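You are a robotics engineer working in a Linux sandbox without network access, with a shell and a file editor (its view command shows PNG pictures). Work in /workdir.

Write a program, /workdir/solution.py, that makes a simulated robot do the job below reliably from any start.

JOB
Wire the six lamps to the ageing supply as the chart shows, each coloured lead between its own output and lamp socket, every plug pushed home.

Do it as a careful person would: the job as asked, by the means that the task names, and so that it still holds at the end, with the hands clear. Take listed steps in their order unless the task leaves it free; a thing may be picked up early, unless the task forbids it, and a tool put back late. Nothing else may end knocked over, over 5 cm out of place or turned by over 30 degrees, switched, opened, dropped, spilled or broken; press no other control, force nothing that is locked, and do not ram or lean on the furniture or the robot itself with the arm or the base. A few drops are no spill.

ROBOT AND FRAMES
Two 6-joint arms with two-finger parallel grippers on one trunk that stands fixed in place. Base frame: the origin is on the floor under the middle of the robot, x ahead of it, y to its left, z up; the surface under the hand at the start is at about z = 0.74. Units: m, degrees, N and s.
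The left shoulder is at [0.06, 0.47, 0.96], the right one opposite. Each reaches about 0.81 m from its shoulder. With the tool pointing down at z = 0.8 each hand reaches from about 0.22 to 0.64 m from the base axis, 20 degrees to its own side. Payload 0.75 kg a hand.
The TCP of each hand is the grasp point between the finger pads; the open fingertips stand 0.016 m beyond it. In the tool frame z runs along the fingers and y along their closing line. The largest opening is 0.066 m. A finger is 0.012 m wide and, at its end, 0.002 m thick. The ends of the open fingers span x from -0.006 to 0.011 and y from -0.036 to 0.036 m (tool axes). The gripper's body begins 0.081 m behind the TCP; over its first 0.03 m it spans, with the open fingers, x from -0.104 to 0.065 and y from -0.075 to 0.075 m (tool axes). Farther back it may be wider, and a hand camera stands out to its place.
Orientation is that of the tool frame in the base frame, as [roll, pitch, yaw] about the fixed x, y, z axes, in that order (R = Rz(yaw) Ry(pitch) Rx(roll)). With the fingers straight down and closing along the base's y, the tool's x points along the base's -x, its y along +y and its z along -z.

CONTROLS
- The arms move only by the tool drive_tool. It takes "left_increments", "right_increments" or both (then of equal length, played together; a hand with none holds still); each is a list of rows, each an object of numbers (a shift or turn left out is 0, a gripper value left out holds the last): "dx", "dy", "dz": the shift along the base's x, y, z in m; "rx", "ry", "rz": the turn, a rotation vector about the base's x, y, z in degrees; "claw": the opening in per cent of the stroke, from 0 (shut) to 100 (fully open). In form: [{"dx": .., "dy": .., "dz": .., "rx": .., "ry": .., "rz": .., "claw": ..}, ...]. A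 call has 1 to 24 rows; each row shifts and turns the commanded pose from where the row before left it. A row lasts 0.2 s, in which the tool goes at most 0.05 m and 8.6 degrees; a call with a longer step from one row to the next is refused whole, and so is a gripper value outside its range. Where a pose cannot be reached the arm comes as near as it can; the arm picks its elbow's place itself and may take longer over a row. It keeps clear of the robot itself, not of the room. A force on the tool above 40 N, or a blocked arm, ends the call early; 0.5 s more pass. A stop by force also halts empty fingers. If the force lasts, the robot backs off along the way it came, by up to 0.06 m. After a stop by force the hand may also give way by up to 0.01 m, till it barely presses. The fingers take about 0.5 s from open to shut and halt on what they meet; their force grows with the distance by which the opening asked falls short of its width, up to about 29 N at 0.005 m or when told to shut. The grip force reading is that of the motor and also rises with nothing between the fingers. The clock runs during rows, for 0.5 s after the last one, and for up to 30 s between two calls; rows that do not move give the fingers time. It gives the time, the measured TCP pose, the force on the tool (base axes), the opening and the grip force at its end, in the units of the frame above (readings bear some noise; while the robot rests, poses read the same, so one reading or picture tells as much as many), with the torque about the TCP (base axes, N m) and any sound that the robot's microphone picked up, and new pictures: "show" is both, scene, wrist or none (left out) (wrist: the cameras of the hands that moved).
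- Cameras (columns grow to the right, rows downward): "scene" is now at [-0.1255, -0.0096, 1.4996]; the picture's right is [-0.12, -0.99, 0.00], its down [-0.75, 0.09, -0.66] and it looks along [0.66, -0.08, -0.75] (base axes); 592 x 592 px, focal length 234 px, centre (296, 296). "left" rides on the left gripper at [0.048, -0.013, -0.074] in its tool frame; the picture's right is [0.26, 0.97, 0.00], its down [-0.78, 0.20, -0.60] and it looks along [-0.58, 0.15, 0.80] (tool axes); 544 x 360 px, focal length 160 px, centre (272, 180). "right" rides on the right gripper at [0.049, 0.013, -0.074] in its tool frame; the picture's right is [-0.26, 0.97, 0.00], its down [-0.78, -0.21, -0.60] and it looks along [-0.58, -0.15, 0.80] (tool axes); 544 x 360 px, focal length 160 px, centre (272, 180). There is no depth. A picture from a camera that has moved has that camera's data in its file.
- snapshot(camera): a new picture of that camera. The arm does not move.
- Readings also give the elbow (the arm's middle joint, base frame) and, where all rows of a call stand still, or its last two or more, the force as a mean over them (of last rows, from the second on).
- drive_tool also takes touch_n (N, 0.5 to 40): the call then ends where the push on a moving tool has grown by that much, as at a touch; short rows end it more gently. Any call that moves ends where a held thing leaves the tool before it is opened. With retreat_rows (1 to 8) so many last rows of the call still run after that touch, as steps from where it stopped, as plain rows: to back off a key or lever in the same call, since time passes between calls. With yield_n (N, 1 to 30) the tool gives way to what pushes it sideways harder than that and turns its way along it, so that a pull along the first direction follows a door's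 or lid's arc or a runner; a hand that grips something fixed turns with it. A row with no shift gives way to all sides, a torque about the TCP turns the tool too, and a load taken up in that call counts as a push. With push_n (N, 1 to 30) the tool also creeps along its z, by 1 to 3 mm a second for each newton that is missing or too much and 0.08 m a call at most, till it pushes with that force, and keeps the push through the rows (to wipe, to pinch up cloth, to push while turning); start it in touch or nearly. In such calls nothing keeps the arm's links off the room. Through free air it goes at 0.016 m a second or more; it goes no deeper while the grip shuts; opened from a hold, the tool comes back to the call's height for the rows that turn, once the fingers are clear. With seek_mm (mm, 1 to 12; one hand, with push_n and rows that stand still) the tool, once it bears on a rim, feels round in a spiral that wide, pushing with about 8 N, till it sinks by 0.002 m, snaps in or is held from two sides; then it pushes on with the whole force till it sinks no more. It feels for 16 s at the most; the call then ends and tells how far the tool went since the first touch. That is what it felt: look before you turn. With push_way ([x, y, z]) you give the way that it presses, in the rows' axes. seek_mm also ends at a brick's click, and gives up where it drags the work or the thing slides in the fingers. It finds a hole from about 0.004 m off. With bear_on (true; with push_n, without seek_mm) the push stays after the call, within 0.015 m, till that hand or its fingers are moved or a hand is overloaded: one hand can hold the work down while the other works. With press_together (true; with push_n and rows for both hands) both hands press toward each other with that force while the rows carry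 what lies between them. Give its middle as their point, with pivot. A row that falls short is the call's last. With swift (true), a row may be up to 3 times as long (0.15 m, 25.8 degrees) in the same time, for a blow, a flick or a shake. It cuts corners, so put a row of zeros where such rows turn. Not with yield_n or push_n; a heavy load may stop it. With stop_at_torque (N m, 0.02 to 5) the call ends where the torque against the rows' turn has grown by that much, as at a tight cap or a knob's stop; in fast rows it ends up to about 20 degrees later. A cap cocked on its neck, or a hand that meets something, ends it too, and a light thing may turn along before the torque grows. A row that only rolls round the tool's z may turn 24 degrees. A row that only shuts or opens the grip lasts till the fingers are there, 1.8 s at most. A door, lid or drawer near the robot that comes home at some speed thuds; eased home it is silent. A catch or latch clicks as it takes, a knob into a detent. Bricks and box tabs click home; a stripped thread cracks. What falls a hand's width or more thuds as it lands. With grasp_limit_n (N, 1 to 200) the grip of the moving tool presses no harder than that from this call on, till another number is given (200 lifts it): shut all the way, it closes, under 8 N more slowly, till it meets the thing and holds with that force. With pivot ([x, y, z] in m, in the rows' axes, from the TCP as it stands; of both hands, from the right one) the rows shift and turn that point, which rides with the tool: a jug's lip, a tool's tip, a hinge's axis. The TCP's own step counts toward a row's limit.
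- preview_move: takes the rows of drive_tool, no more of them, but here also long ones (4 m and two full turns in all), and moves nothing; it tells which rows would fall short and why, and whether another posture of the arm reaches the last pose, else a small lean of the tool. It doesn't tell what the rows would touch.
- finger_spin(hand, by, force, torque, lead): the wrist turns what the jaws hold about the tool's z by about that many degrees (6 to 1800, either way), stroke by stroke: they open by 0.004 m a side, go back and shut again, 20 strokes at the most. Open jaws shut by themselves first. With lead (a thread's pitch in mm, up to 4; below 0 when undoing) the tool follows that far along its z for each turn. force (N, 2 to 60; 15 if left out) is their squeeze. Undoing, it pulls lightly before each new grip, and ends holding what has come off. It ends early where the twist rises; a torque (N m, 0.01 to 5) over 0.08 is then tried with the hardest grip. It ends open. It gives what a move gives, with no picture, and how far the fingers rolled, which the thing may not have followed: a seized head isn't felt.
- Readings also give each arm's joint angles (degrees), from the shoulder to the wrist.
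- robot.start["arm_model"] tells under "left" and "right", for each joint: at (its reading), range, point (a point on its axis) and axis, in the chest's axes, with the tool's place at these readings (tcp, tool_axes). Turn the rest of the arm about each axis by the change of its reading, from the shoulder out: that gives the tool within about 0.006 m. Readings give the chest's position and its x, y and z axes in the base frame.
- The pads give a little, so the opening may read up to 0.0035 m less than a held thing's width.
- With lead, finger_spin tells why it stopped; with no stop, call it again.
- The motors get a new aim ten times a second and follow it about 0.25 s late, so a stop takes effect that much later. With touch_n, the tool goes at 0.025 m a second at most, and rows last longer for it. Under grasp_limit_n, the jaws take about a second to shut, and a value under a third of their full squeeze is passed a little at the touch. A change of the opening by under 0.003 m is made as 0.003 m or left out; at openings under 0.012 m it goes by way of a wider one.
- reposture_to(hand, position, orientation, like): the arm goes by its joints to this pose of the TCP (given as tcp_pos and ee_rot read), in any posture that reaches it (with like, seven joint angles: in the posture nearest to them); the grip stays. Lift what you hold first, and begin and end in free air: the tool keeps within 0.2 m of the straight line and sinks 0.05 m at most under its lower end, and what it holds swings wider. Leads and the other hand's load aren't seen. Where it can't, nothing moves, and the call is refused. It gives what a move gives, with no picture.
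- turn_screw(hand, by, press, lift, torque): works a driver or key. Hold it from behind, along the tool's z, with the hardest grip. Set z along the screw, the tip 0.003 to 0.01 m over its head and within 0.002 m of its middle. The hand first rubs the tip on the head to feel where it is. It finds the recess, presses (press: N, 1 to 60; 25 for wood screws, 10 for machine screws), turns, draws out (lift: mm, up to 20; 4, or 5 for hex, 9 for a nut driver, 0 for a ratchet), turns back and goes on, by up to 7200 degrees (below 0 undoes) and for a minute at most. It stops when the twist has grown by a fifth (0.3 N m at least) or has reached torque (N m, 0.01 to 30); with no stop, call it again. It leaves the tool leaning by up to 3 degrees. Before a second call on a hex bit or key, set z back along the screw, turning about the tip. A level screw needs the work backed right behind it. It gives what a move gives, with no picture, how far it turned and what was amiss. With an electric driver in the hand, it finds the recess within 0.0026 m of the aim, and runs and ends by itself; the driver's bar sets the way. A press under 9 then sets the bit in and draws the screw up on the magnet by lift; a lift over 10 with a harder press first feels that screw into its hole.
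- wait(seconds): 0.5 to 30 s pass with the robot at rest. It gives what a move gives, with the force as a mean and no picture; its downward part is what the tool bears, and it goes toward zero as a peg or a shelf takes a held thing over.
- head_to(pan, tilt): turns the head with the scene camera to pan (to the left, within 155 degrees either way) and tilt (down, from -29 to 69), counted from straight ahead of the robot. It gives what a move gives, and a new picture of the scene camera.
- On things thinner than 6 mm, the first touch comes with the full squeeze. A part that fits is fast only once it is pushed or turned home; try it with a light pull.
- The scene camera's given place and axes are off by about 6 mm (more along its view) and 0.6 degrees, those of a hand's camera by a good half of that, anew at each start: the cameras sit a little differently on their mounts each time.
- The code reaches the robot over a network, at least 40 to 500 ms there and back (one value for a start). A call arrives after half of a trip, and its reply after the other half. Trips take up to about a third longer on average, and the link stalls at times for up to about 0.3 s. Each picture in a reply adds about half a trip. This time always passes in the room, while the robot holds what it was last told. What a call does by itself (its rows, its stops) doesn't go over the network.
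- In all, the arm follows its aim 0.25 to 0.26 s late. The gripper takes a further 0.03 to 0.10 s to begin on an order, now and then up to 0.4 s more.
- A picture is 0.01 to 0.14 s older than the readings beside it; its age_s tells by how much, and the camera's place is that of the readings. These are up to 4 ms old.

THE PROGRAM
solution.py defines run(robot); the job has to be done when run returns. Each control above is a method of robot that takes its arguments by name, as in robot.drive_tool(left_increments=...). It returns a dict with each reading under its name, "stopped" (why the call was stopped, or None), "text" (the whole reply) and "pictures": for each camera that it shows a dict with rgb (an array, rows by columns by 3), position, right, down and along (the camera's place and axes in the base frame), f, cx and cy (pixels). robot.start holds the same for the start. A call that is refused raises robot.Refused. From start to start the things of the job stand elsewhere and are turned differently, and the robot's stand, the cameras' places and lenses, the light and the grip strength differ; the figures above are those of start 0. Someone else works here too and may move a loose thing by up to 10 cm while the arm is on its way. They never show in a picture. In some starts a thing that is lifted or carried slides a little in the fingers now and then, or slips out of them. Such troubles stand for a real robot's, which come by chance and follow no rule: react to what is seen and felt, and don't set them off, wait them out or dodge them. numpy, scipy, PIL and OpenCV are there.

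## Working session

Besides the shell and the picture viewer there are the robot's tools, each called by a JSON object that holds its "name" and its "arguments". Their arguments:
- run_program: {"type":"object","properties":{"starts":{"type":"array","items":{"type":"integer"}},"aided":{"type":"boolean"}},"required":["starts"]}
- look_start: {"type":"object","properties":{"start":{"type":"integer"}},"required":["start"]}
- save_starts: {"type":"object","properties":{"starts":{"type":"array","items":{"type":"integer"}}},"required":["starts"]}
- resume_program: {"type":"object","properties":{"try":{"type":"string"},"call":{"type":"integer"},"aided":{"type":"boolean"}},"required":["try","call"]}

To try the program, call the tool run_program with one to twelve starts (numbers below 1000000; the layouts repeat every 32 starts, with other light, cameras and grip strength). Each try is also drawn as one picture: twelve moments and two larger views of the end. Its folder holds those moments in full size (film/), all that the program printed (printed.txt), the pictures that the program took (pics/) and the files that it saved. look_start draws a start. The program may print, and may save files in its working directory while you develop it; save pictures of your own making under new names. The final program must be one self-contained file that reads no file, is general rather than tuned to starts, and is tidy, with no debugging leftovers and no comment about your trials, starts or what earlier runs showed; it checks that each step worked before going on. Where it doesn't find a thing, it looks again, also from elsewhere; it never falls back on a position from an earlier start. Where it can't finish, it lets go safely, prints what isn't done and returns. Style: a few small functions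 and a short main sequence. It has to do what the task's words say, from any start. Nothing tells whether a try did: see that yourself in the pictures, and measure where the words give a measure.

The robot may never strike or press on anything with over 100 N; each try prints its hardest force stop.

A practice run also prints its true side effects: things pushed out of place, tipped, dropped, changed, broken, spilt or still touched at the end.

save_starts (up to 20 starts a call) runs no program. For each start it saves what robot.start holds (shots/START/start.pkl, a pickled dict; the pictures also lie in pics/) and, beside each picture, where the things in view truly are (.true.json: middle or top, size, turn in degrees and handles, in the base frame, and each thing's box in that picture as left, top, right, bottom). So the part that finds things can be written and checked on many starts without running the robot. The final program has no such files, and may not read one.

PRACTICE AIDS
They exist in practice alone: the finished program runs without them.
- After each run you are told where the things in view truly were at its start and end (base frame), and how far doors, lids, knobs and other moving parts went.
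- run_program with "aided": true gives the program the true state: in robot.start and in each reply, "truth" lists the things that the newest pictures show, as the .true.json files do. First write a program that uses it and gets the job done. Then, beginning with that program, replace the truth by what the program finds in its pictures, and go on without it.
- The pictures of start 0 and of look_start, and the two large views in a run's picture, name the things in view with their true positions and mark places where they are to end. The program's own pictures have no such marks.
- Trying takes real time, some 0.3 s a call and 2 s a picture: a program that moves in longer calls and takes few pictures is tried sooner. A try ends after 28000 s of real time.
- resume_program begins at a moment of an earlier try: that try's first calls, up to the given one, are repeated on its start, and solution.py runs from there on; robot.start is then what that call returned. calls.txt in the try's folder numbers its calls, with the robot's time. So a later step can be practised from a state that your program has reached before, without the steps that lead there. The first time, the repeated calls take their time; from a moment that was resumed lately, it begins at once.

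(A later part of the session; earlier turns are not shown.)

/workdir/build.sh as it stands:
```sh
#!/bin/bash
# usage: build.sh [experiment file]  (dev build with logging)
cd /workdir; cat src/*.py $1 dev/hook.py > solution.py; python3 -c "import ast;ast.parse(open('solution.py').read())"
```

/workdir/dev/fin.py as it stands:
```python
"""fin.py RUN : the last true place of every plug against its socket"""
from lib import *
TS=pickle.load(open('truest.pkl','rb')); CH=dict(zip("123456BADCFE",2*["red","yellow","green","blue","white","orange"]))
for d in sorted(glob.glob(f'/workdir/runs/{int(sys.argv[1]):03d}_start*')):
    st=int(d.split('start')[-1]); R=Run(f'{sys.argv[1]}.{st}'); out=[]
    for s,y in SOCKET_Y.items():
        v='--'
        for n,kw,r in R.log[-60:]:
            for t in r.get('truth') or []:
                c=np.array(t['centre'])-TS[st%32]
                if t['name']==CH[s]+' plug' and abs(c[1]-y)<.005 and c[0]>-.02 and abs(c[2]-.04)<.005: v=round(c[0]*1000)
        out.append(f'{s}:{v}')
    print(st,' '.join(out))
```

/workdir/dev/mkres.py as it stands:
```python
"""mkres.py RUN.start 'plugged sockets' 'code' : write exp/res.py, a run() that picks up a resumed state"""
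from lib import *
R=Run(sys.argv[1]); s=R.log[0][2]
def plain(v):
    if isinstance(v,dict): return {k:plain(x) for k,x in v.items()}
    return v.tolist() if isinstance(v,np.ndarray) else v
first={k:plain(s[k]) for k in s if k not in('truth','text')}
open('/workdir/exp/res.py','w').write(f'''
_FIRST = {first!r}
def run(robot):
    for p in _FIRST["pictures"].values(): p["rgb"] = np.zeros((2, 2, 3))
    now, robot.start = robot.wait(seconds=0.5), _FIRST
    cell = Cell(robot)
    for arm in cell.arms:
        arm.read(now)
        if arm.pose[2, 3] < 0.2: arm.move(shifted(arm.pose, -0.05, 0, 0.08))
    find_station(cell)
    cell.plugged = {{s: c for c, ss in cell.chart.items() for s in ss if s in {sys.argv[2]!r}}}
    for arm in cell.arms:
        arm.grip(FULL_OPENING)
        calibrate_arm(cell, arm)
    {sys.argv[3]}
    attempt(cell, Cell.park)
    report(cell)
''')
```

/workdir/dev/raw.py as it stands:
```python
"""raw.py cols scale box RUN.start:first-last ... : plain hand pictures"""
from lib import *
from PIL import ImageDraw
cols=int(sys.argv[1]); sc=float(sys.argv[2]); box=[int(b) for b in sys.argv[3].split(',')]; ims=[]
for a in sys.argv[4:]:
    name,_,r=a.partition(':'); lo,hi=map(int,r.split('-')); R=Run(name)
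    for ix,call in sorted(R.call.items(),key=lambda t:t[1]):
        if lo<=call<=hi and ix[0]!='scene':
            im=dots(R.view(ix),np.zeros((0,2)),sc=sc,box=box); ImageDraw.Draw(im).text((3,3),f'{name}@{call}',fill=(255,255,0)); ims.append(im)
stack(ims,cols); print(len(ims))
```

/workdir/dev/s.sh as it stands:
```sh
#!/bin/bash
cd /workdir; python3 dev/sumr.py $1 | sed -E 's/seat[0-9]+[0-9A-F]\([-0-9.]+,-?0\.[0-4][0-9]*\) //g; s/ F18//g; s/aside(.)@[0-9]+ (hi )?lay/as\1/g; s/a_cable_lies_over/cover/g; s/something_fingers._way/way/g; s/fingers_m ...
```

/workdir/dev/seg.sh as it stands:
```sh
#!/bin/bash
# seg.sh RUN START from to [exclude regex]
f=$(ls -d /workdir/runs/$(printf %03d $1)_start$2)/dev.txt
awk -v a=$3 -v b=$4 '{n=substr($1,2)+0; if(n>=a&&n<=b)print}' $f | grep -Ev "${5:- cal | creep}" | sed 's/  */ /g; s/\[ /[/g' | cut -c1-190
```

{"name": "resume_program", "arguments": {"try": "027_start138", "call": 680, "aided": true}}

```text
start 138: the program ran to its end; ended at 1710 s after 514 calls; force stops 0; side effects: none; picture: runs/028_start138/film.png
truly, at the start (base frame, m): red lead middle [0.245, -0.015, 0.743]; red plug middle [0.246, 0.124, 0.746], turned -125.0 degrees; red plug middle [0.295, 0.115, 0.746], turned -74.0 degrees; yellow lead middle [0.359, 0.201, 0.743]; yellow plug middle [0.322, 0.335, 0.746], turned -119.0 degrees; yellow plug middle [0.372, 0.339, 0.746], turned -94.0 degrees; green lead middle [0.319, -0.259, 0.743]; green plug middle [0.257, -0.383, 0.746], turned -116.0 degrees; green plug middle [0.305, -0.397, 0.746], turned -82.0 degrees; blue lead middle [0.286, 0.302, 0.743]; blue plug middle [0.241, 0.431, 0.746], turned -51.0 degrees; blue plug middle [0.289, 0.442, 0.746], turned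 -82.0 degrees; white lead middle [0.35, -0.152, 0.743]; white plug middle [0.32, -0.283, 0.746], turned -65.0 degrees; white plug middle [0.37, -0.284, 0.746], turned 72.0 degrees; orange lead middle [0.431, 0.057, 0.743]
truly, at the end (base frame, m): red lead middle [0.355, 0.211, 0.755]; red plug middle [0.48, 0.319, 0.78], turned -58.0 degrees; red plug middle [0.481, 0.125, 0.78], turned -10.0 degrees; yellow lead middle [0.415, 0.228, 0.764]; yellow plug middle [0.481, 0.075, 0.78], turned 145.0 degrees; yellow plug middle [0.481, 0.414, 0.78], turned 89.0 degrees; green lead middle [0.402, -0.103, 0.772]; green plug middle [0.48, 0.025, 0.78], turned -94.0 degrees; green plug middle [0.481, -0.226, 0.78], turned 90.0 degrees; blue lead middle [0.446, 0.082, 0.762]; blue plug middle [0.481, 0.226, 0.78], turned 86.0 degrees; blue plug middle [0.481, -0.025, 0.78], turned -90.0 degrees; white lead middle [0.397, -0.227, 0.754]; white plug middle [0.48, -0.414, 0.78], turned 88.0 degrees; white plug middle [0.481, -0.075, 0.78], turned 10.0 degrees; orange lead middle [0.433, -0.195, 0.755]
Retrying: stopped in row 8 (right hand): the held thing left the tool; the commanded pose is now the measured one
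A plug was heard to come out; checking them all.
A plug was heard to come out; checking them all.
All six leads are wired as the chart shows: {'blue': '4C', 'white': '5F', 'yellow': '2A', 'red': '1B', 'green': '3D', 'orange': '6E'}
```

```bash
cd /workdir && grep -E "=====|EVENT|TROUBLE|seated 4" runs/028_start138/dev.txt | sed 's/  */ /g; s/\[ /[/g' | cut -c1-60 | tr '\n' ';' | sed 's/EVENT //g; s/===== //g' | cut -c1-2500; echo; sh dev/seg.sh 28 138 70 125 " cal | push " | head -40; cd dev; python3 raw.py 3 1.3 100,20,450,340 28.138:70-160
```

```text
[29] seated 4 [-2. -0.1 -0.1 -6.8 0.7 1.4] 0.93;[29] pinch;[29] reseat;[48] seated 4 [-2.2 -0.3 -0.1 -4.2 0.1 -0.7] 0.93;[48] pinch;[48] reseat;[66] seated 4 [-2.4 -0.1 -0.1 -3.1 -0.1 -1.3] 0.96;[66] pinch;[66] pull4;[90] blue 4 1 0;[128] seated 4 [-0.1 -0. -0.2 25.9 0.2 -0.3] 0.96;[130] white 5 1 0;[152] TROUBLE stopped in row 8 (right hand): the held thing ;[166] out6;[168] seated 4 [-0.1 -0. -0.2 25.4 0.1 -0.2] 0.96;[181] white 5 2 1;[215] outD;[217] seated 4 [-0. -0. -0.2 24.5 -0. 0.2] 0.96;[230] white 5 3 0;[322] white 5 4 0;[365] yellow 2 1 0;[407] green D 1 0;[446] orange 6 1 0;[499] seated 4 [-0. 0. -0.2 25.9 0.3 -0.2] 0.96;

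[70] creep [1.69 4.14 21.73]
[71] creep [1.26 1.68 13.98]
[72] creep [0.02 -0.17 7.36]
[73] creep [-0.38 -1.29 -0.07]
[73] sunk [0.38 1.29 0.07] [0.3 1. 3.8]
[74] closed [0.38 1.29 0.07] 0.012 [-4.2 -6.3 3.4]
[77] creep [-3.17 1.94 2.38]
[78] creep [1.28 -1.74 1.84]
[79] creep [0.6 -1.46 29.03]
[80] creep [0.31 -1.41 21.89]
[81] creep [0.73 -1.08 14.26]
[82] creep [0.89 -0.55 8.06]
[83] creep [1.85 -0.05 2.84]
[90] found blue 0.96[-86 15 22] 0.44[-78 98 52] 0.43[-52 231 -157] 0.43[-146 -11 -157]
[90] ===== blue 4 1 0
[90] pick right (0, 27, 0) True [-86. 15. 6.5 0. 0. 22.5]
[93] sight 0.87[-87.6 8.8 8.3 30.8 11.9 14.5]
[93] cover 0.0
[95] sight 0.89[-87.9 8.7 8.9 37.9 11.5 14.3]
[95] cover 0.0
[95] high False
[96] creep [-1.65 0.38 18.59]
[97] creep [-1.52 -0.09 13.78]
[98] creep [-1.36 -0.28 9.18]
[99] creep [-0.6 -1.45 3.51]
[100] creep [-0.33 -1.75 0.7 ]
[100] sunk [0.33 1.75 -0.7 ] [-4.2 -7.3 7.2]
[101] closed [0.33 1.75 -0.7 ] 0.0163 [-5.6 -9. 6. ]
[103] held [0. 0.3 -0.7 -0.1 8.4 -0.2] 0.88 at [-101.9 -0.5 56.2 -1.7 5.1 16.8]
[105] held [0.3 0.3 -0.8 0.2 7.8 0.2] 0.87 at [-80.4 -23. 63.8 0.6 -1.6 0.5]
[107] creep [-9.02 3.79 -0.62]
[108] creep [0.7 1.15 -0.04]
[109] held [0.7 0.2 -0.9 0.1 7.3 0.1] 0.91 at [-30.3 -23.9 40.1 0.1 -0.3 0.4]
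[110] creep [-11.27 -2.28 -0.35]
[111] creep [-8.11 1.53 -0.21]
[112] creep [-4.49 1.07 0.87]
[113] creep [-0.08 0.64 0.41]
[114] creep [-0.4 0.18 -1.22]
[115] creep [0.5 -0.53 -0.51]
[124] pushed 9 [0.4 -24.9 39.7 0.1 -0.4 0.5] [-2.2 -4.3 2.5] snap
13
```

View /tmp/a.png

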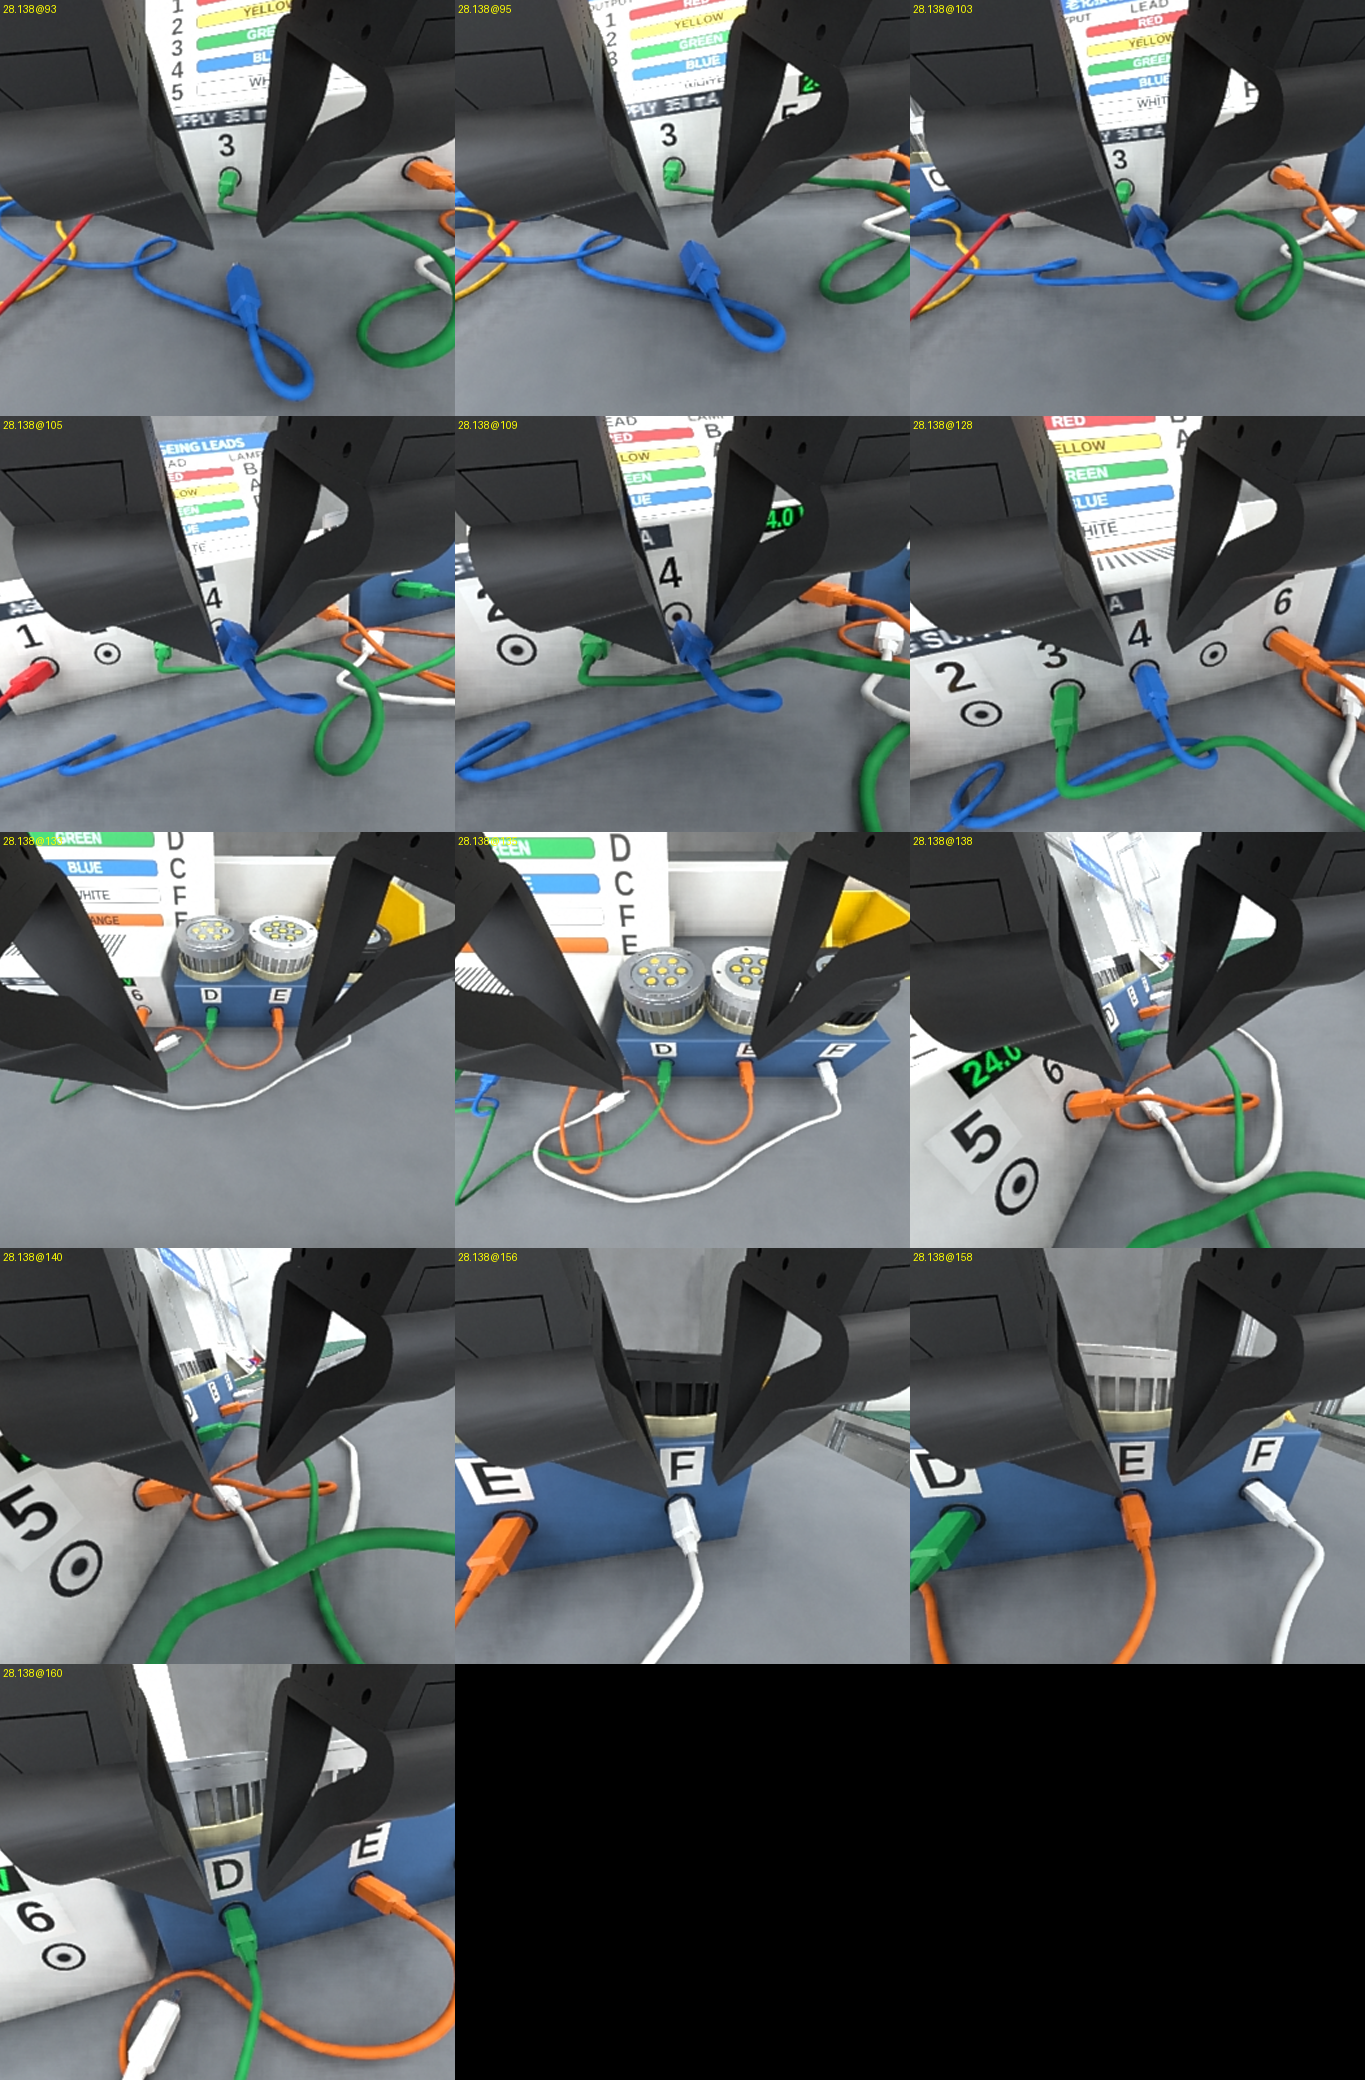

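```bash
cd /workdir && rm -rf src_v9b && cp -r src src_v10 && ./build.sh
```

```text
(no output)
```

{"name": "run_program", "arguments": {"starts": [181,182,186,187,188,189,190,191,160,163,174,175], "aided": true}}

```text
start 181: the program ran to its end; ended at 745 s after 585 calls; force stops 0; side effects: none; picture: runs/029_start181/film.png
truly, at the start (base frame, m): red lead middle [0.279, -0.058, 0.743]; red plug middle [0.26, 0.079, 0.746], turned -116.0 degrees; red plug middle [0.31, 0.077, 0.746], turned -65.0 degrees; yellow lead middle [0.432, 0.264, 0.743]; yellow plug middle [0.357, 0.377, 0.746], turned 106.0 degrees; yellow plug middle [0.401, 0.4, 0.746], turned 128.0 degrees; green lead middle [0.251, -0.262, 0.743]; green plug middle [0.253, -0.4, 0.746], turned -98.0 degrees; green plug middle [0.302, -0.39, 0.746], turned -57.0 degrees; blue lead middle [0.358, 0.185, 0.743]; blue plug middle [0.268, 0.29, 0.746], turned -22.0 degrees; blue plug middle [0.311, 0.315, 0.746], turned -98.0 degrees; white lead middle [0.423, -0.298, 0.743]; white plug middle [0.379, -0.43, 0.746], turned -118.0 degrees; white plug middle [0.428, -0.437, 0.746], turned -76.0 degrees; orange lead middle [0.4, 0.014, 0.743]
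truly, at the end (base frame, m): red lead middle [0.43, 0.153, 0.755]; red plug middle [0.481, 0.075, 0.78], turned 29.0 degrees; red plug middle [0.48, 0.27, 0.78], turned -167.0 degrees; yellow lead middle [0.399, 0.182, 0.766]; yellow plug middle [0.481, 0.025, 0.78], turned 60.0 degrees; yellow plug middle [0.481, 0.364, 0.78], turned 90.0 degrees; green lead middle [0.441, -0.115, 0.76]; green plug middle [0.481, -0.025, 0.78], turned -13.0 degrees; green plug middle [0.481, -0.276, 0.78], turned -46.0 degrees; blue lead middle [0.427, 0.022, 0.764]; blue plug middle [0.48, -0.074, 0.78], turned -93.0 degrees; blue plug middle [0.48, 0.176, 0.781], turned 160.0 degrees; white lead middle [0.387, -0.293, 0.767]; white plug middle [0.481, -0.125, 0.78], turned 10.0 degrees; white plug middle [0.481, -0.464, 0.78], turned -90.0 degrees; orange lead middle [0.354, -0.277, 0.763]
All six leads are wired as the chart shows: {'orange': '6E', 'red': '1B', 'green': '3D', 'white': '5F', 'blue': '4C', 'yellow': '2A'}

start 182: the program ran to its end; ended at 920 s after 728 calls; force stops 1, the hardest at 40 N; side effects: none; picture: runs/029_start182/film.png
truly, at the start (base frame, m): red lead middle [0.371, 0.011, 0.743]; red plug middle [0.378, 0.149, 0.746], turned -128.0 degrees; red plug middle [0.426, 0.138, 0.746], turned -73.0 degrees; yellow lead middle [0.427, 0.191, 0.744]; yellow plug middle [0.387, 0.323, 0.746], turned -139.0 degrees; yellow plug middle [0.435, 0.329, 0.746], turned -94.0 degrees; green lead middle [0.281, -0.221, 0.743]; green plug middle [0.279, -0.36, 0.746], turned -100.0 degrees; green plug middle [0.328, -0.351, 0.746], turned -59.0 degrees; blue lead middle [0.363, 0.338, 0.743]; blue plug middle [0.343, 0.462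, 0.746], turned -79.0 degrees; blue plug middle [0.39, 0.477, 0.746], turned 28.0 degrees; white lead middle [0.45, -0.152, 0.743]; white plug middle [0.375, -0.269, 0.746], turned -132.0 degrees; white plug middle [0.421, -0.287, 0.746], turned -90.0 degrees; orange lead middle [0.44, 0.116, 0.744]
truly, at the end (base frame, m): red lead middle [0.481, 0.221, 0.759]; red plug middle [0.531, 0.37, 0.78], turned -27.0 degrees; yellow lead middle [0.435, 0.281, 0.759]; yellow plug middle [0.53, 0.463, 0.78], turned 90.0 degrees; green lead middle [0.455, -0.034, 0.771]; green plug middle [0.531, -0.176, 0.78], turned -133.0 degrees; blue lead middle [0.433, 0.155, 0.767]; white lead middle [0.442, -0.195, 0.769]; white plug middle [0.531, -0.025, 0.78], turned 119.0 degrees; orange lead middle [0.468, -0.112, 0.776]; orange plug middle [0.53, -0.074, 0.78], turned -113.0 degrees; orange plug middle [0.53, -0.269, 0.78], turned -115.0 degrees; sample lamp middle [0.595, 0.464, 0.848], turned 90.0 degrees; sample lamp middle [0.595, 0.37, 0.848], turned 140.0 degrees; sample lamp middle [0.595, -0.364, 0.848], turned -170.0 degrees; sample lamp middle [0.595, 0.276, 0.848], turned -170.0 degrees
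Retrying: a cable lies over the yellow plug
Retrying: something is in the fingers' way
All six leads are wired as the chart shows: {'red': '1B', 'white': '5F', 'orange': '6E', 'blue': '4C', 'yellow': '2A', 'green': '3D'}

start 186: the program ran to its end; ended at 756 s after 564 calls; force stops 0; side effects: none; picture: runs/029_start186/film.png
truly, at the start (base frame, m): red lead middle [0.258, 0.002, 0.743]; red plug middle [0.234, 0.138, 0.746], turned -114.0 degrees; red plug middle [0.284, 0.138, 0.746], turned -63.0 degrees; yellow lead middle [0.442, 0.283, 0.743]; yellow plug middle [0.418, 0.419, 0.746], turned -124.0 degrees; yellow plug middle [0.468, 0.419, 0.746], turned -99.0 degrees; green lead middle [0.329, -0.326, 0.743]; green plug middle [0.309, -0.431, 0.746], turned 137.0 degrees; green plug middle [0.349, -0.461, 0.746], turned -173.0 degrees; blue lead middle [0.312, 0.305, 0.743]; blue plug middle [0.332, 0.442, 0.746], turned -66.0 degrees; blue plug middle [0.379, 0.426, 0.746], turned -151.0 degrees; white lead middle [0.413, -0.243, 0.743]; white plug middle [0.355, -0.369, 0.746], turned 53.0 degrees; white plug middle [0.403, -0.381, 0.746], turned -83.0 degrees; orange lead middle [0.395, 0.003, 0.743]
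truly, at the end (base frame, m): red lead middle [0.356, 0.215, 0.756]; red plug middle [0.481, 0.32, 0.78], turned 82.0 degrees; red plug middle [0.481, 0.125, 0.78], turned -132.0 degrees; yellow lead middle [0.387, 0.245, 0.769]; yellow plug middle [0.481, 0.075, 0.78], turned 25.0 degrees; yellow plug middle [0.48, 0.414, 0.78], turned 102.0 degrees; green lead middle [0.391, -0.103, 0.762]; green plug middle [0.48, 0.025, 0.781], turned -75.0 degrees; green plug middle [0.481, -0.226, 0.78], turned -81.0 degrees; blue lead middle [0.418, 0.066, 0.764]; blue plug middle [0.481, -0.025, 0.78], turned -87.0 degrees; blue plug middle [0.481, 0.226, 0.78], turned -39.0 degrees; white lead middle [0.388, -0.243, 0.769]; white plug middle [0.481, -0.075, 0.78], turned 64.0 degrees; white plug middle [0.48, -0.414, 0.78], turned 80.0 degrees; orange lead middle [0.371, -0.215, 0.763]
All six leads are wired as the chart shows: {'orange': '6E', 'red': '1B', 'green': '3D', 'blue': '4C', 'yellow': '2A', 'white': '5F'}

start 187: the program ran to its end; ended at 1160 s after 964 calls; force stops 1, the hardest at 41 N; side effects: none; picture: runs/029_start187/film.png
truly, at the start (base frame, m): red lead middle [0.341, 0.028, 0.744]; red plug middle [0.26, 0.136, 0.746], turned -49.0 degrees; red plug middle [0.296, 0.161, 0.747], turned -59.0 degrees; yellow lead middle [0.323, 0.359, 0.747]; yellow plug middle [0.341, 0.496, 0.746], turned 28.0 degrees; yellow plug middle [0.388, 0.479, 0.746], turned 88.0 degrees; green lead middle [0.378, -0.3, 0.743]; green plug middle [0.332, -0.431, 0.746], turned 109.0 degrees; green plug middle [0.382, -0.438, 0.746], turned 4.0 degrees; blue lead middle [0.327, 0.254, 0.744]; blue plug middle [0.241, 0.371, 0.746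], turned -151.0 degrees; blue plug middle [0.291, 0.38, 0.746], turned -130.0 degrees; white lead middle [0.421, -0.251, 0.744]; white plug middle [0.451, -0.394, 0.746], turned -32.0 degrees; white plug middle [0.48, -0.364, 0.746], turned -14.0 degrees; orange lead middle [0.362, 0.14, 0.744]
truly, at the end (base frame, m): red lead middle [0.429, 0.245, 0.758]; red plug middle [0.481, 0.37, 0.78], turned 90.0 degrees; yellow lead middle [0.412, 0.294, 0.771]; yellow plug middle [0.481, 0.464, 0.78], turned -86.0 degrees; green lead middle [0.424, -0.037, 0.77]; green plug middle [0.481, -0.176, 0.78], turned 97.0 degrees; green plug middle [0.481, 0.075, 0.78], turned -88.0 degrees; blue lead middle [0.424, 0.125, 0.766]; blue plug middle [0.481, 0.025, 0.78], turned 144.0 degrees; blue plug middle [0.48, 0.276, 0.78], turned 64.0 degrees; white lead middle [0.384, -0.193, 0.759]; white plug middle [0.481, -0.364, 0.78], turned 91.0 degrees; orange lead middle [0.415, -0.103, 0.756]; orange plug middle [0.481, -0.27, 0.78], turned 170.0 degrees; orange plug middle [0.481, -0.075, 0.78], turned -165.0 degrees; sample lamp middle [0.545, 0.464, 0.848], turned 90.0 degrees
Retrying: stopped in row 1 (right hand): the force on the tool passed its limit at 41 N (the readings are from after the stop); the commanded pose is now the measured one
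A plug was heard to come out; checking them all.
Retrying: a cable lies over the green plug
All six leads are wired as the chart shows: {'orange': '6E', 'red': '1B', 'white': '5F', 'green': '3D', 'blue': '4C', 'yellow': '2A'}

start 188: the program ran to its end; ended at 1142 s after 875 calls; force stops 0; side effects: none; picture: runs/029_start188/film.png
truly, at the start (base frame, m): red lead middle [0.238, -0.064, 0.743]; red plug middle [0.223, 0.074, 0.746], turned -117.0 degrees; red plug middle [0.272, 0.07, 0.746], turned -66.0 degrees; yellow lead middle [0.403, 0.229, 0.743]; yellow plug middle [0.351, 0.358, 0.746], turned -109.0 degrees; yellow plug middle [0.4, 0.368, 0.746], turned -91.0 degrees; green lead middle [0.269, -0.28, 0.743]; green plug middle [0.27, -0.419, 0.746], turned -99.0 degrees; green plug middle [0.319, -0.41, 0.746], turned -57.0 degrees; blue lead middle [0.399, 0.144, 0.744]; blue plug middle [0.329, 0.263, 0.746], turned 17.0 degrees; blue plug middle [0.377, 0.28, 0.746], turned -20.0 degrees; white lead middle [0.383, -0.237, 0.743]; white plug middle [0.389, -0.372, 0.746], turned -109.0 degrees; white plug middle [0.439, -0.366, 0.746], turned -155.0 degrees; orange lead middle [0.42, -0.15, 0.743]
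truly, at the end (base frame, m): red lead middle [0.388, 0.141, 0.776]; red plug middle [0.481, 0.27, 0.779], turned -5.0 degrees; red plug middle [0.481, 0.075, 0.78], turned -180.0 degrees; yellow lead middle [0.392, 0.19, 0.773]; yellow plug middle [0.481, 0.364, 0.78], turned 93.0 degrees; green lead middle [0.429, -0.117, 0.758]; green plug middle [0.481, -0.025, 0.78], turned -173.0 degrees; green plug middle [0.481, -0.276, 0.78], turned -108.0 degrees; blue lead middle [0.443, 0.016, 0.759]; blue plug middle [0.481, -0.075, 0.78], turned -91.0 degrees; blue plug middle [0.481, 0.176, 0.78], turned -23.0 degrees; white lead middle [0.384, -0.295, 0.762]; white plug middle [0.481, -0.464, 0.78], turned -90.0 degrees; white plug middle [0.481, -0.125, 0.78], turned -94.0 degrees; orange lead middle [0.356, -0.281, 0.755]; orange plug middle [0.481, -0.37, 0.78], turned 92.0 degrees
Retrying: a cable lies over the orange plug
Retrying: the fingers missed the orange cable
Retrying: the fingers missed the orange cable
Retrying: a cable lies over the orange plug
Retrying: the fingers missed the orange cable
Retrying: a cable lies over the white plug
Retrying: the fingers missed the white cable
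All six leads are wired as the chart shows: {'orange': '6E', 'blue': '4C', 'red': '1B', 'green': '3D', 'white': '5F', 'yellow': '2A'}

start 189: the program ran to its end; ended at 739 s after 643 calls; force stops 1, the hardest at 40 N; side effects: none; picture: runs/029_start189/film.png
truly, at the start (base frame, m): red lead middle [0.309, -0.062, 0.743]; red plug middle [0.231, 0.05, 0.746], turned -65.0 degrees; red plug middle [0.273, 0.074, 0.746], turned 116.0 degrees; yellow lead middle [0.338, 0.192, 0.743]; yellow plug middle [0.359, 0.33, 0.746], turned 156.0 degrees; yellow plug middle [0.406, 0.313, 0.746], turned -108.0 degrees; green lead middle [0.237, -0.185, 0.744]; green plug middle [0.213, -0.323, 0.746], turned 148.0 degrees; green plug middle [0.262, -0.319, 0.746], turned -129.0 degrees; blue lead middle [0.263, 0.32, 0.743]; blue plug middle [0.281, 0.458, 0.746], turned -65.0 degrees; blue plug middle [0.329, 0.443, 0.746], turned -150.0 degrees; white lead middle [0.269, -0.129, 0.744]; white plug middle [0.315, -0.263, 0.746], turned 19.0 degrees; white plug middle [0.35, -0.235, 0.746], turned 18.0 degrees; orange lead middle [0.356, 0.094, 0.745]
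truly, at the end (base frame, m): red lead middle [0.439, 0.267, 0.756]; red plug middle [0.481, 0.37, 0.78], turned 90.0 degrees; red plug middle [0.481, 0.175, 0.78], turned 61.0 degrees; yellow lead middle [0.384, 0.297, 0.76]; yellow plug middle [0.481, 0.464, 0.78], turned 93.0 degrees; yellow plug middle [0.481, 0.125, 0.78], turned 99.0 degrees; green lead middle [0.442, -0.015, 0.759]; green plug middle [0.48, 0.075, 0.78], turned -93.0 degrees; green plug middle [0.481, -0.176, 0.78], turned -103.0 degrees; blue lead middle [0.385, 0.161, 0.77]; blue plug middle [0.481, 0.025, 0.78], turned 120.0 degrees; blue plug middle [0.481, 0.276, 0.78], turned 89.0 degrees; white lead middle [0.401, -0.185, 0.767]; white plug middle [0.481, -0.025, 0.78], turned -28.0 degrees; white plug middle [0.481, -0.364, 0.78], turned 93.0 degrees; orange lead middle [0.364, -0.169, 0.766]
A plug was heard to come out; checking them all.
All six leads are wired as the chart shows: {'orange': '6E', 'blue': '4C', 'yellow': '2A', 'red': '1B', 'green': '3D', 'white': '5F'}

start 190: the program ran to its end; ended at 1253 s after 1057 calls; force stops 1, the hardest at 40 N; side effects: none; picture: runs/029_start190/film.png
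truly, at the start (base frame, m): red lead middle [0.32, 0.085, 0.743]; red plug middle [0.274, 0.216, 0.746], turned -105.0 degrees; red plug middle [0.323, 0.224, 0.746], turned -54.0 degrees; yellow lead middle [0.462, 0.228, 0.743]; yellow plug middle [0.423, 0.355, 0.746], turned -77.0 degrees; yellow plug middle [0.47, 0.37, 0.746], turned -2.0 degrees; green lead middle [0.317, -0.372, 0.743]; green plug middle [0.343, -0.509, 0.746], turned -89.0 degrees; green plug middle [0.389, -0.491, 0.746], turned -47.0 degrees; blue lead middle [0.354, 0.331, 0.743]; blue plug middle [0.33, 0.468, 0.746], turned -48.0 degrees; blue plug middle [0.38, 0.467, 0.746], turned -133.0 degrees; white lead middle [0.394, -0.206, 0.743]; white plug middle [0.375, -0.288, 0.746], turned -63.0 degrees; white plug middle [0.422, -0.306, 0.746], turned -34.0 degrees; orange lead middle [0.41, -0.074, 0.743]
truly, at the end (base frame, m): red lead middle [0.428, 0.226, 0.754]; red plug middle [0.481, 0.125, 0.78], turned -94.0 degrees; red plug middle [0.481, 0.32, 0.78], turned 87.0 degrees; yellow lead middle [0.402, 0.243, 0.768]; yellow plug middle [0.481, 0.075, 0.78], turned -117.0 degrees; yellow plug middle [0.481, 0.414, 0.78], turned 91.0 degrees; green lead middle [0.372, -0.114, 0.768]; green plug middle [0.48, 0.025, 0.78], turned -82.0 degrees; green plug middle [0.481, -0.226, 0.78], turned 129.0 degrees; blue lead middle [0.425, 0.066, 0.763]; blue plug middle [0.481, -0.025, 0.78], turned -89.0 degrees; blue plug middle [0.481, 0.226, 0.78], turned -74.0 degrees; white lead middle [0.435, -0.22, 0.778]; white plug middle [0.48, -0.076, 0.78], turned 93.0 degrees; white plug middle [0.481, -0.414, 0.78], turned 83.0 degrees; orange lead middle [0.379, -0.21, 0.762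]
Retrying: the white cable is not there
Retrying: something is in the fingers' way
Retrying: stopped in row 1 (left hand): the force on the tool passed its limit at 40 N (the readings are from after the stop); the commanded pose is now the measured one
Retrying: the white cable is not there
Retrying: the white cable is not there
Retrying: the white cable is not there
Retrying: the white cable is not there
Retrying: the white cable is not there
All six leads are wired as the chart shows: {'white': '5F', 'red': '1B', 'orange': '6E', 'green': '3D', 'blue': '4C', 'yellow': '2A'}

start 191: the program ran to its end; ended at 809 s after 705 calls; force stops 0; side effects: none; picture: runs/029_start191/film.png
truly, at the start (base frame, m): red lead middle [0.326, 0.024, 0.745]; red plug middle [0.265, 0.132, 0.746], turned 46.0 degrees; red plug middle [0.313, 0.143, 0.746], turned 142.0 degrees; yellow lead middle [0.449, 0.302, 0.743]; yellow plug middle [0.384, 0.417, 0.746], turned 144.0 degrees; yellow plug middle [0.427, 0.443, 0.746], turned 22.0 degrees; green lead middle [0.331, -0.341, 0.743]; green plug middle [0.354, -0.477, 0.746], turned -147.0 degrees; green plug middle [0.401, -0.461, 0.746], turned 19.0 degrees; blue lead middle [0.394, 0.379, 0.743]; blue plug middle [0.352, 0.511, 0.746], turned -41.0 degrees; blue plug middle [0.402, 0.517, 0.746], turned -128.0 degrees; white lead middle [0.274, -0.19, 0.743]; white plug middle [0.331, -0.316, 0.747], turned -55.0 degrees; white plug middle [0.372, -0.287, 0.746], turned 146.0 degrees; orange lead middle [0.269, 0.05, 0.743]
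truly, at the end (base frame, m): red lead middle [0.458, 0.181, 0.766]; red plug middle [0.481, 0.125, 0.78], turned -61.0 degrees; red plug middle [0.481, 0.32, 0.78], turned 85.0 degrees; yellow lead middle [0.385, 0.24, 0.758]; yellow plug middle [0.481, 0.414, 0.78], turned 85.0 degrees; yellow plug middle [0.481, 0.075, 0.78], turned -77.0 degrees; green lead middle [0.409, -0.063, 0.762]; green plug middle [0.481, 0.025, 0.78], turned -94.0 degrees; green plug middle [0.481, -0.226, 0.78], turned -23.0 degrees; blue lead middle [0.377, 0.108, 0.755]; blue plug middle [0.481, -0.025, 0.78], turned -90.0 degrees; blue plug middle [0.481, 0.226, 0.78], turned 16.0 degrees; white lead middle [0.401, -0.237, 0.761]; white plug middle [0.481, -0.075, 0.78], turned 168.0 degrees; white plug middle [0.481, -0.414, 0.78], turned 92.0 degrees; orange lead middle [0.452, -0.164, 0.765]
A plug was heard to come out; checking them all.
All six leads are wired as the chart shows: {'red': '1B', 'white': '5F', 'orange': '6E', 'green': '3D', 'blue': '4C', 'yellow': '2A'}

start 160: the program ran to its end; ended at 867 s after 652 calls; force stops 1, the hardest at 40 N; side effects: none; picture: runs/029_start160/film.png
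truly, at the start (base frame, m): red lead middle [0.268, -0.199, 0.743]; red plug middle [0.288, -0.057, 0.746], turned -13.0 degrees; red plug middle [0.33, -0.083, 0.746], turned -44.0 degrees; yellow lead middle [0.34, 0.19, 0.743]; yellow plug middle [0.385, 0.321, 0.746], turned -155.0 degrees; yellow plug middle [0.429, 0.297, 0.746], turned 76.0 degrees; green lead middle [0.342, -0.32, 0.743]; green plug middle [0.292, -0.447, 0.746], turned -101.0 degrees; green plug middle [0.34, -0.46, 0.746], turned 36.0 degrees; blue lead middle [0.438, 0.298, 0.743]; blue plug middle [0.381, 0.424, 0.746], turned -21.0 degrees; blue plug middle [0.429, 0.437, 0.746], turned -138.0 degrees; white lead middle [0.483, -0.359, 0.743]; white plug middle [0.417, -0.481, 0.746], turned -128.0 degrees; white plug middle [0.464, -0.496, 0.746], turned -86.0 degrees; orange lead middle [0.41, 0.059, 0.743]
truly, at the end (base frame, m): red lead middle [0.431, 0.134, 0.761]; red plug middle [0.531, 0.269, 0.78], turned -52.0 degrees; red plug middle [0.531, 0.075, 0.78], turned -43.0 degrees; yellow lead middle [0.456, 0.181, 0.766]; yellow plug middle [0.53, 0.025, 0.78], turned 2.0 degrees; yellow plug middle [0.531, 0.364, 0.78], turned 81.0 degrees; green lead middle [0.48, -0.139, 0.764]; green plug middle [0.531, -0.276, 0.78], turned -55.0 degrees; green plug middle [0.531, -0.025, 0.78], turned 130.0 degrees; blue lead middle [0.453, 0.093, 0.763]; blue plug middle [0.531, -0.075, 0.78], turned -90.0 degrees; blue plug middle [0.531, 0.176, 0.78], turned -97.0 degrees; white lead middle [0.458, -0.282, 0.764]; white plug middle [0.531, -0.125, 0.78], turned -164.0 degrees; white plug middle [0.531, -0.464, 0.78], turned -90.0 degrees; orange lead middle [0.479, -0.252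, 0.755]
All six leads are wired as the chart shows: {'orange': '6E', 'yellow': '2A', 'red': '1B', 'green': '3D', 'white': '5F', 'blue': '4C'}

start 163: the program ran to its end; ended at 997 s after 723 calls; force stops 1, the hardest at 40 N; side effects: none; picture: runs/029_start163/film.png
truly, at the start (base frame, m): red lead middle [0.383, 0.044, 0.743]; red plug middle [0.284, 0.141, 0.747], turned -92.0 degrees; red plug middle [0.325, 0.17, 0.747], turned 123.0 degrees; yellow lead middle [0.399, 0.206, 0.743]; yellow plug middle [0.386, 0.324, 0.746], turned -116.0 degrees; yellow plug middle [0.434, 0.339, 0.746], turned -93.0 degrees; green lead middle [0.343, -0.202, 0.743]; green plug middle [0.283, -0.327, 0.747], turned -105.0 degrees; green plug middle [0.331, -0.341, 0.746], turned -66.0 degrees; blue lead middle [0.26, 0.2, 0.743]; blue plug middle [0.272, 0.301, 0.746], turned -163.0 degrees; blue plug middle [0.321, 0.29, 0.746], turned -174.0 degrees; white lead middle [0.266, -0.267, 0.743]; white plug middle [0.264, -0.406, 0.746], turned -118.0 degrees; white plug middle [0.313, -0.398, 0.746], turned 58.0 degrees; orange lead middle [0.38, -0.002, 0.744]
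truly, at the end (base frame, m): red lead middle [0.404, 0.239, 0.755]; red plug middle [0.481, 0.125, 0.78], turned -30.0 degrees; red plug middle [0.481, 0.32, 0.78], turned 61.0 degrees; yellow lead middle [0.416, 0.253, 0.77]; yellow plug middle [0.48, 0.076, 0.78], turned -83.0 degrees; yellow plug middle [0.481, 0.414, 0.78], turned 90.0 degrees; green lead middle [0.443, -0.075, 0.754]; green plug middle [0.481, 0.025, 0.78], turned -87.0 degrees; green plug middle [0.481, -0.226, 0.78], turned -108.0 degrees; blue lead middle [0.404, 0.12, 0.768]; blue plug middle [0.481, -0.025, 0.78], turned -90.0 degrees; blue plug middle [0.481, 0.226, 0.78], turned -69.0 degrees; white lead middle [0.421, -0.231, 0.764]; white plug middle [0.481, -0.075, 0.78], turned -78.0 degrees; white plug middle [0.481, -0.414, 0.78], turned 90.0 degrees; orange lead middle [0.401, -0.176, 0.76]
Retrying: stopped in row 8 (left hand): the force on the tool passed its limit at 40 N (the readings are from after the stop); the commanded pose is now the measured one
A plug was heard to come out; checking them all.
All six leads are wired as the chart shows: {'orange': '6E', 'blue': '4C', 'yellow': '2A', 'red': '1B', 'green': '3D', 'white': '5F'}

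start 174: the program ran to its end; ended at 1059 s after 672 calls; force stops 0; side effects: none; picture: runs/029_start174/film.png
truly, at the start (base frame, m): red lead middle [0.25, -0.167, 0.743]; red plug middle [0.265, -0.029, 0.746], turned -59.0 degrees; yellow lead middle [0.375, 0.279, 0.743]; yellow plug middle [0.391, 0.417, 0.746], turned 102.0 degrees; yellow plug middle [0.439, 0.402, 0.746], turned 169.0 degrees; green lead middle [0.33, -0.361, 0.743]; green plug middle [0.344, -0.499, 0.746], turned -94.0 degrees; green plug middle [0.392, -0.485, 0.746], turned -52.0 degrees; blue lead middle [0.349, 0.17, 0.744]; blue plug middle [0.385, 0.304, 0.746], turned -119.0 degrees; blue plug middle [0.43, 0.282, 0.746], turned 162.0 degrees; white lead middle [0.441, -0.209, 0.743]; white plug middle [0.372, -0.325, 0.746], turned -133.0 degrees; white plug middle [0.417, -0.347, 0.746], turned -117.0 degrees; orange lead middle [0.454, 0.126, 0.743]; orange plug middle [0.396, 0.011, 0.746], turned -104.0 degrees
truly, at the end (base frame, m): red lead middle [0.395, 0.184, 0.77]; red plug middle [0.481, 0.32, 0.78], turned 90.0 degrees; yellow lead middle [0.404, 0.243, 0.765]; yellow plug middle [0.481, 0.414, 0.78], turned 90.0 degrees; green lead middle [0.41, -0.064, 0.762]; green plug middle [0.481, -0.226, 0.78], turned 153.0 degrees; blue lead middle [0.397, 0.108, 0.759]; white lead middle [0.411, -0.24, 0.761]; white plug middle [0.481, -0.075, 0.78], turned 110.0 degrees; white plug middle [0.481, -0.414, 0.78], turned 90.0 degrees; orange lead middle [0.397, -0.185, 0.771]; orange plug middle [0.481, -0.125, 0.78], turned 105.0 degrees; orange plug middle [0.481, -0.32, 0.78], turned 90.0 degrees; sample lamp middle [0.545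, -0.414, 0.848], turned -170.0 degrees; sample lamp middle [0.545, 0.414, 0.848], turned 90.0 degrees; sample lamp middle [0.545, -0.32, 0.848], turned 140.0 degrees
All six leads are wired as the chart shows: {'white': '5F', 'orange': '6E', 'blue': '4C', 'yellow': '2A', 'red': '1B', 'green': '3D'}

start 175: the program ran to its end; ended at 779 s after 646 calls; force stops 0; side effects: none; picture: runs/029_start175/film.png
truly, at the start (base frame, m): red lead middle [0.306, -0.034, 0.744]; red plug middle [0.266, 0.098, 0.746], turned -64.0 degrees; red plug middle [0.341, 0.107, 0.75], turned -148.0 degrees; yellow lead middle [0.374, 0.182, 0.743]; yellow plug middle [0.362, 0.323, 0.746], turned 131.0 degrees; yellow plug middle [0.409, 0.306, 0.746], turned -82.0 degrees; green lead middle [0.357, -0.213, 0.744]; green plug middle [0.271, -0.32, 0.746], turned 149.0 degrees; green plug middle [0.313, -0.345, 0.747], turned -119.0 degrees; blue lead middle [0.326, 0.366, 0.743]; blue plug middle [0.341, 0.502, 0.746], turned -64.0 degrees; blue plug middle [0.39, 0.491, 0.746], turned -139.0 degrees; white lead middle [0.387, -0.273, 0.743]; white plug middle [0.398, -0.411, 0.746], turned 172.0 degrees; white plug middle [0.447, -0.398, 0.746], turned 158.0 degrees; orange lead middle [0.329, 0.077, 0.743]
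truly, at the end (base frame, m): red lead middle [0.432, 0.201, 0.756]; red plug middle [0.481, 0.125, 0.78], turned -77.0 degrees; red plug middle [0.48, 0.32, 0.78], turned 99.0 degrees; yellow lead middle [0.435, 0.231, 0.759]; yellow plug middle [0.481, 0.075, 0.78], turned 89.0 degrees; yellow plug middle [0.481, 0.414, 0.78], turned 90.0 degrees; green lead middle [0.427, -0.069, 0.762]; green plug middle [0.481, 0.025, 0.78], turned -88.0 degrees; green plug middle [0.481, -0.226, 0.78], turned -37.0 degrees; blue lead middle [0.387, 0.099, 0.76]; blue plug middle [0.481, -0.025, 0.78], turned -87.0 degrees; blue plug middle [0.481, 0.226, 0.78], turned 8.0 degrees; white lead middle [0.403, -0.234, 0.763]; white plug middle [0.481, -0.075, 0.781], turned 17.0 degrees; white plug middle [0.481, -0.414, 0.78], turned 87.0 degrees; orange lead middle [0.432, -0.199, 0.757]
All six leads are wired as the chart shows: {'orange': '6E', 'yellow': '2A', 'red': '1B', 'green': '3D', 'white': '5F', 'blue': '4C'}
```

```bash
cd /workdir; sh dev/s.sh 29 1100; cd dev && python3 fin.py 29
```

```text
start160 653 calls: | rB lay39 ; | oE | o6 | yA asy179 ; | y2 | r1 | gD | g3 | wF asw400 ; | w5 | bC | b4 miss561 STOP561 miss581 STOP581 miss601
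start163 724 calls: | bC | wF | oE | o6 | b4 | yA asy237 ; | y2 | rB | r1 T375:stopped_row_8_(left_ha POP375 STOP375 outE@387 re6(-5.5)@389 seat4106(-2.3,0.96) | oE | r1 tug467 ; | gD | g3 | w5 re6(-1.6)@658
start174 673 calls: | rB lay39 ; | wF asw99 ; | w5 | oE lay199 ; | o6 | bC | b4 | yA asy379 ; | y2 | r1 tug473 ; tug500 ; | gD | g3
start175 647 calls: | oE | rB hi | o6 | yA asy162 ; | y2 | r1 | gD | g3 | wF asw386 ; | w5 | bC reC(-1.8)@513 | b4 reC(-1.7)@594
start181 586 calls: | gD | oE | o6 | rB | r1 | g3 | wF asw282 ; | w5 | bC | b4 STOP451 | yA asy471 ; | y2
start182 729 calls: | gD | rB | r1 | wF asw157 ; reF(-1.7)@205 | w5 | oE lay278 ; | o6 | bC | b4 | yA T447:cover ; tug456 ; | y2 hi T526:way ; tug535 ; hi | g3 reseat@638 re4(-1.7)@669 STOP684
start186 565 calls: | rB | oE | o6 | r1 | gD | g3 STOP252 | bC | b4 | yA asy350 ; | y2 | wF asw450 ; | w5
start187 965 calls: | oE lay39 ; hi | o6 | rB twin@128 hi | r1 | wF asw220 T224:stopped_row_1_(right_h STOP224 ; lay242 ; | w5 tug295 POP321 outF@329 | wF hi | w5 tug383 ; out5@410 ; tug417 | gD T441:cover ; | g3 tug489 ; hi | bC asb569 ; w16 | b4 w16 lay656 ; | yA hi | y2 | w5 tug792 ; reF(-3.2)@851 reE(-2.1)@874 re6(-2.0)@898
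start188 876 calls: | rB | gD | oE asideo@106 T113:cover ; tug122 T146:missed ; tug155 T179:missed ; T189:cover ; tug198 T222:missed ; tug237 ; outE@265 ; hi | bC hi miss340 | b4 | r1 | g3 | wF asidew@493 T496:cover ; tug505 T529:missed ; tug538 ; | w5 tug603 ; | yA asy677 ; | y2 | o6 reseat@825
start189 644 calls: | bC | rB | gD | wF asw157 ; | oE | o6 | b4 | yA | y2 | r1 POP443 | g3 STOP478 out4@499 | b4 | w5 miss592 STOP592
start190 1058 calls: | wF asw39 ; miss83 miss103 | w5 lay147 ; miss192 miss215 miss244 lay245 ; tug258 T262:cable_not ; T277:way ; out5@287 ; lay303 | rB | r1 | oE aso405 ; | o6 | gD | g3 | bC | b4 | yA asy666 ; tug680 T698:stopped_row_1_(left_ha STOP698 ; tug707 ; | y2 | w5 tug812 T815:cable_not ; tug824 T827:cable_not ; tug836 T839:cable_not ; tug848 T851:cable_not ; tug860 ; out5@887 ; tug894 T899:cable_not ; seat945F(-4.0,0.79) seat947F(-3.8,0.8) seat949F(-3.4,0.75) pullF@949 POP958 | wF
start191 706 calls: | wF asw39 ; | oE | rB | r1 POP180 outE@215 | w5 | oE hi | o6 | gD | g3 | bC | b4 | yA asy518 ; | y2 tug572 ; reC(-2.9)@653
160 1:-9 2:-10 3:-9 4:-9 5:-9 6:-- A:-9 B:-9 C:-9 D:-9 E:-- F:-9
163 1:-9 2:-10 3:-9 4:-9 5:-9 6:-- A:-9 B:-9 C:-9 D:-9 E:-- F:-9
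174 1:-9 2:-9 3:-9 4:-9 5:-9 6:-9 A:-9 B:-9 C:-9 D:-9 E:-- F:-9
175 1:-9 2:-9 3:-9 4:-9 5:-9 6:-- A:-9 B:-10 C:-9 D:-9 E:-- F:-9
181 1:-- 2:-- 3:-- 4:-- 5:-- 6:-- A:-- B:-- C:-- D:-- E:-- F:--
182 1:-10 2:-10 3:-10 4:-10 5:-9 6:-10 A:-10 B:-9 C:-9 D:-9 E:-10 F:-10
186 1:-9 2:-9 3:-10 4:-9 5:-9 6:-- A:-10 B:-9 C:-9 D:-9 E:-- F:-10
187 1:-9 2:-9 3:-9 4:-9 5:-9 6:-9 A:-9 B:-9 C:-10 D:-9 E:-9 F:-9
188 1:-9 2:-9 3:-9 4:-9 5:-9 6:-9 A:-9 B:-9 C:-9 D:-9 E:-9 F:-9
189 1:-9 2:-9 3:-10 4:-9 5:-9 6:-- A:-9 B:-9 C:-9 D:-9 E:-- F:-9
190 1:-9 2:-9 3:-10 4:-9 5:-10 6:-- A:-9 B:-9 C:-9 D:-9 E:-- F:-9
191 1:-9 2:-9 3:-9 4:-9 5:-9 6:-- A:-9 B:-9 C:-9 D:-9 E:-- F:-9
```

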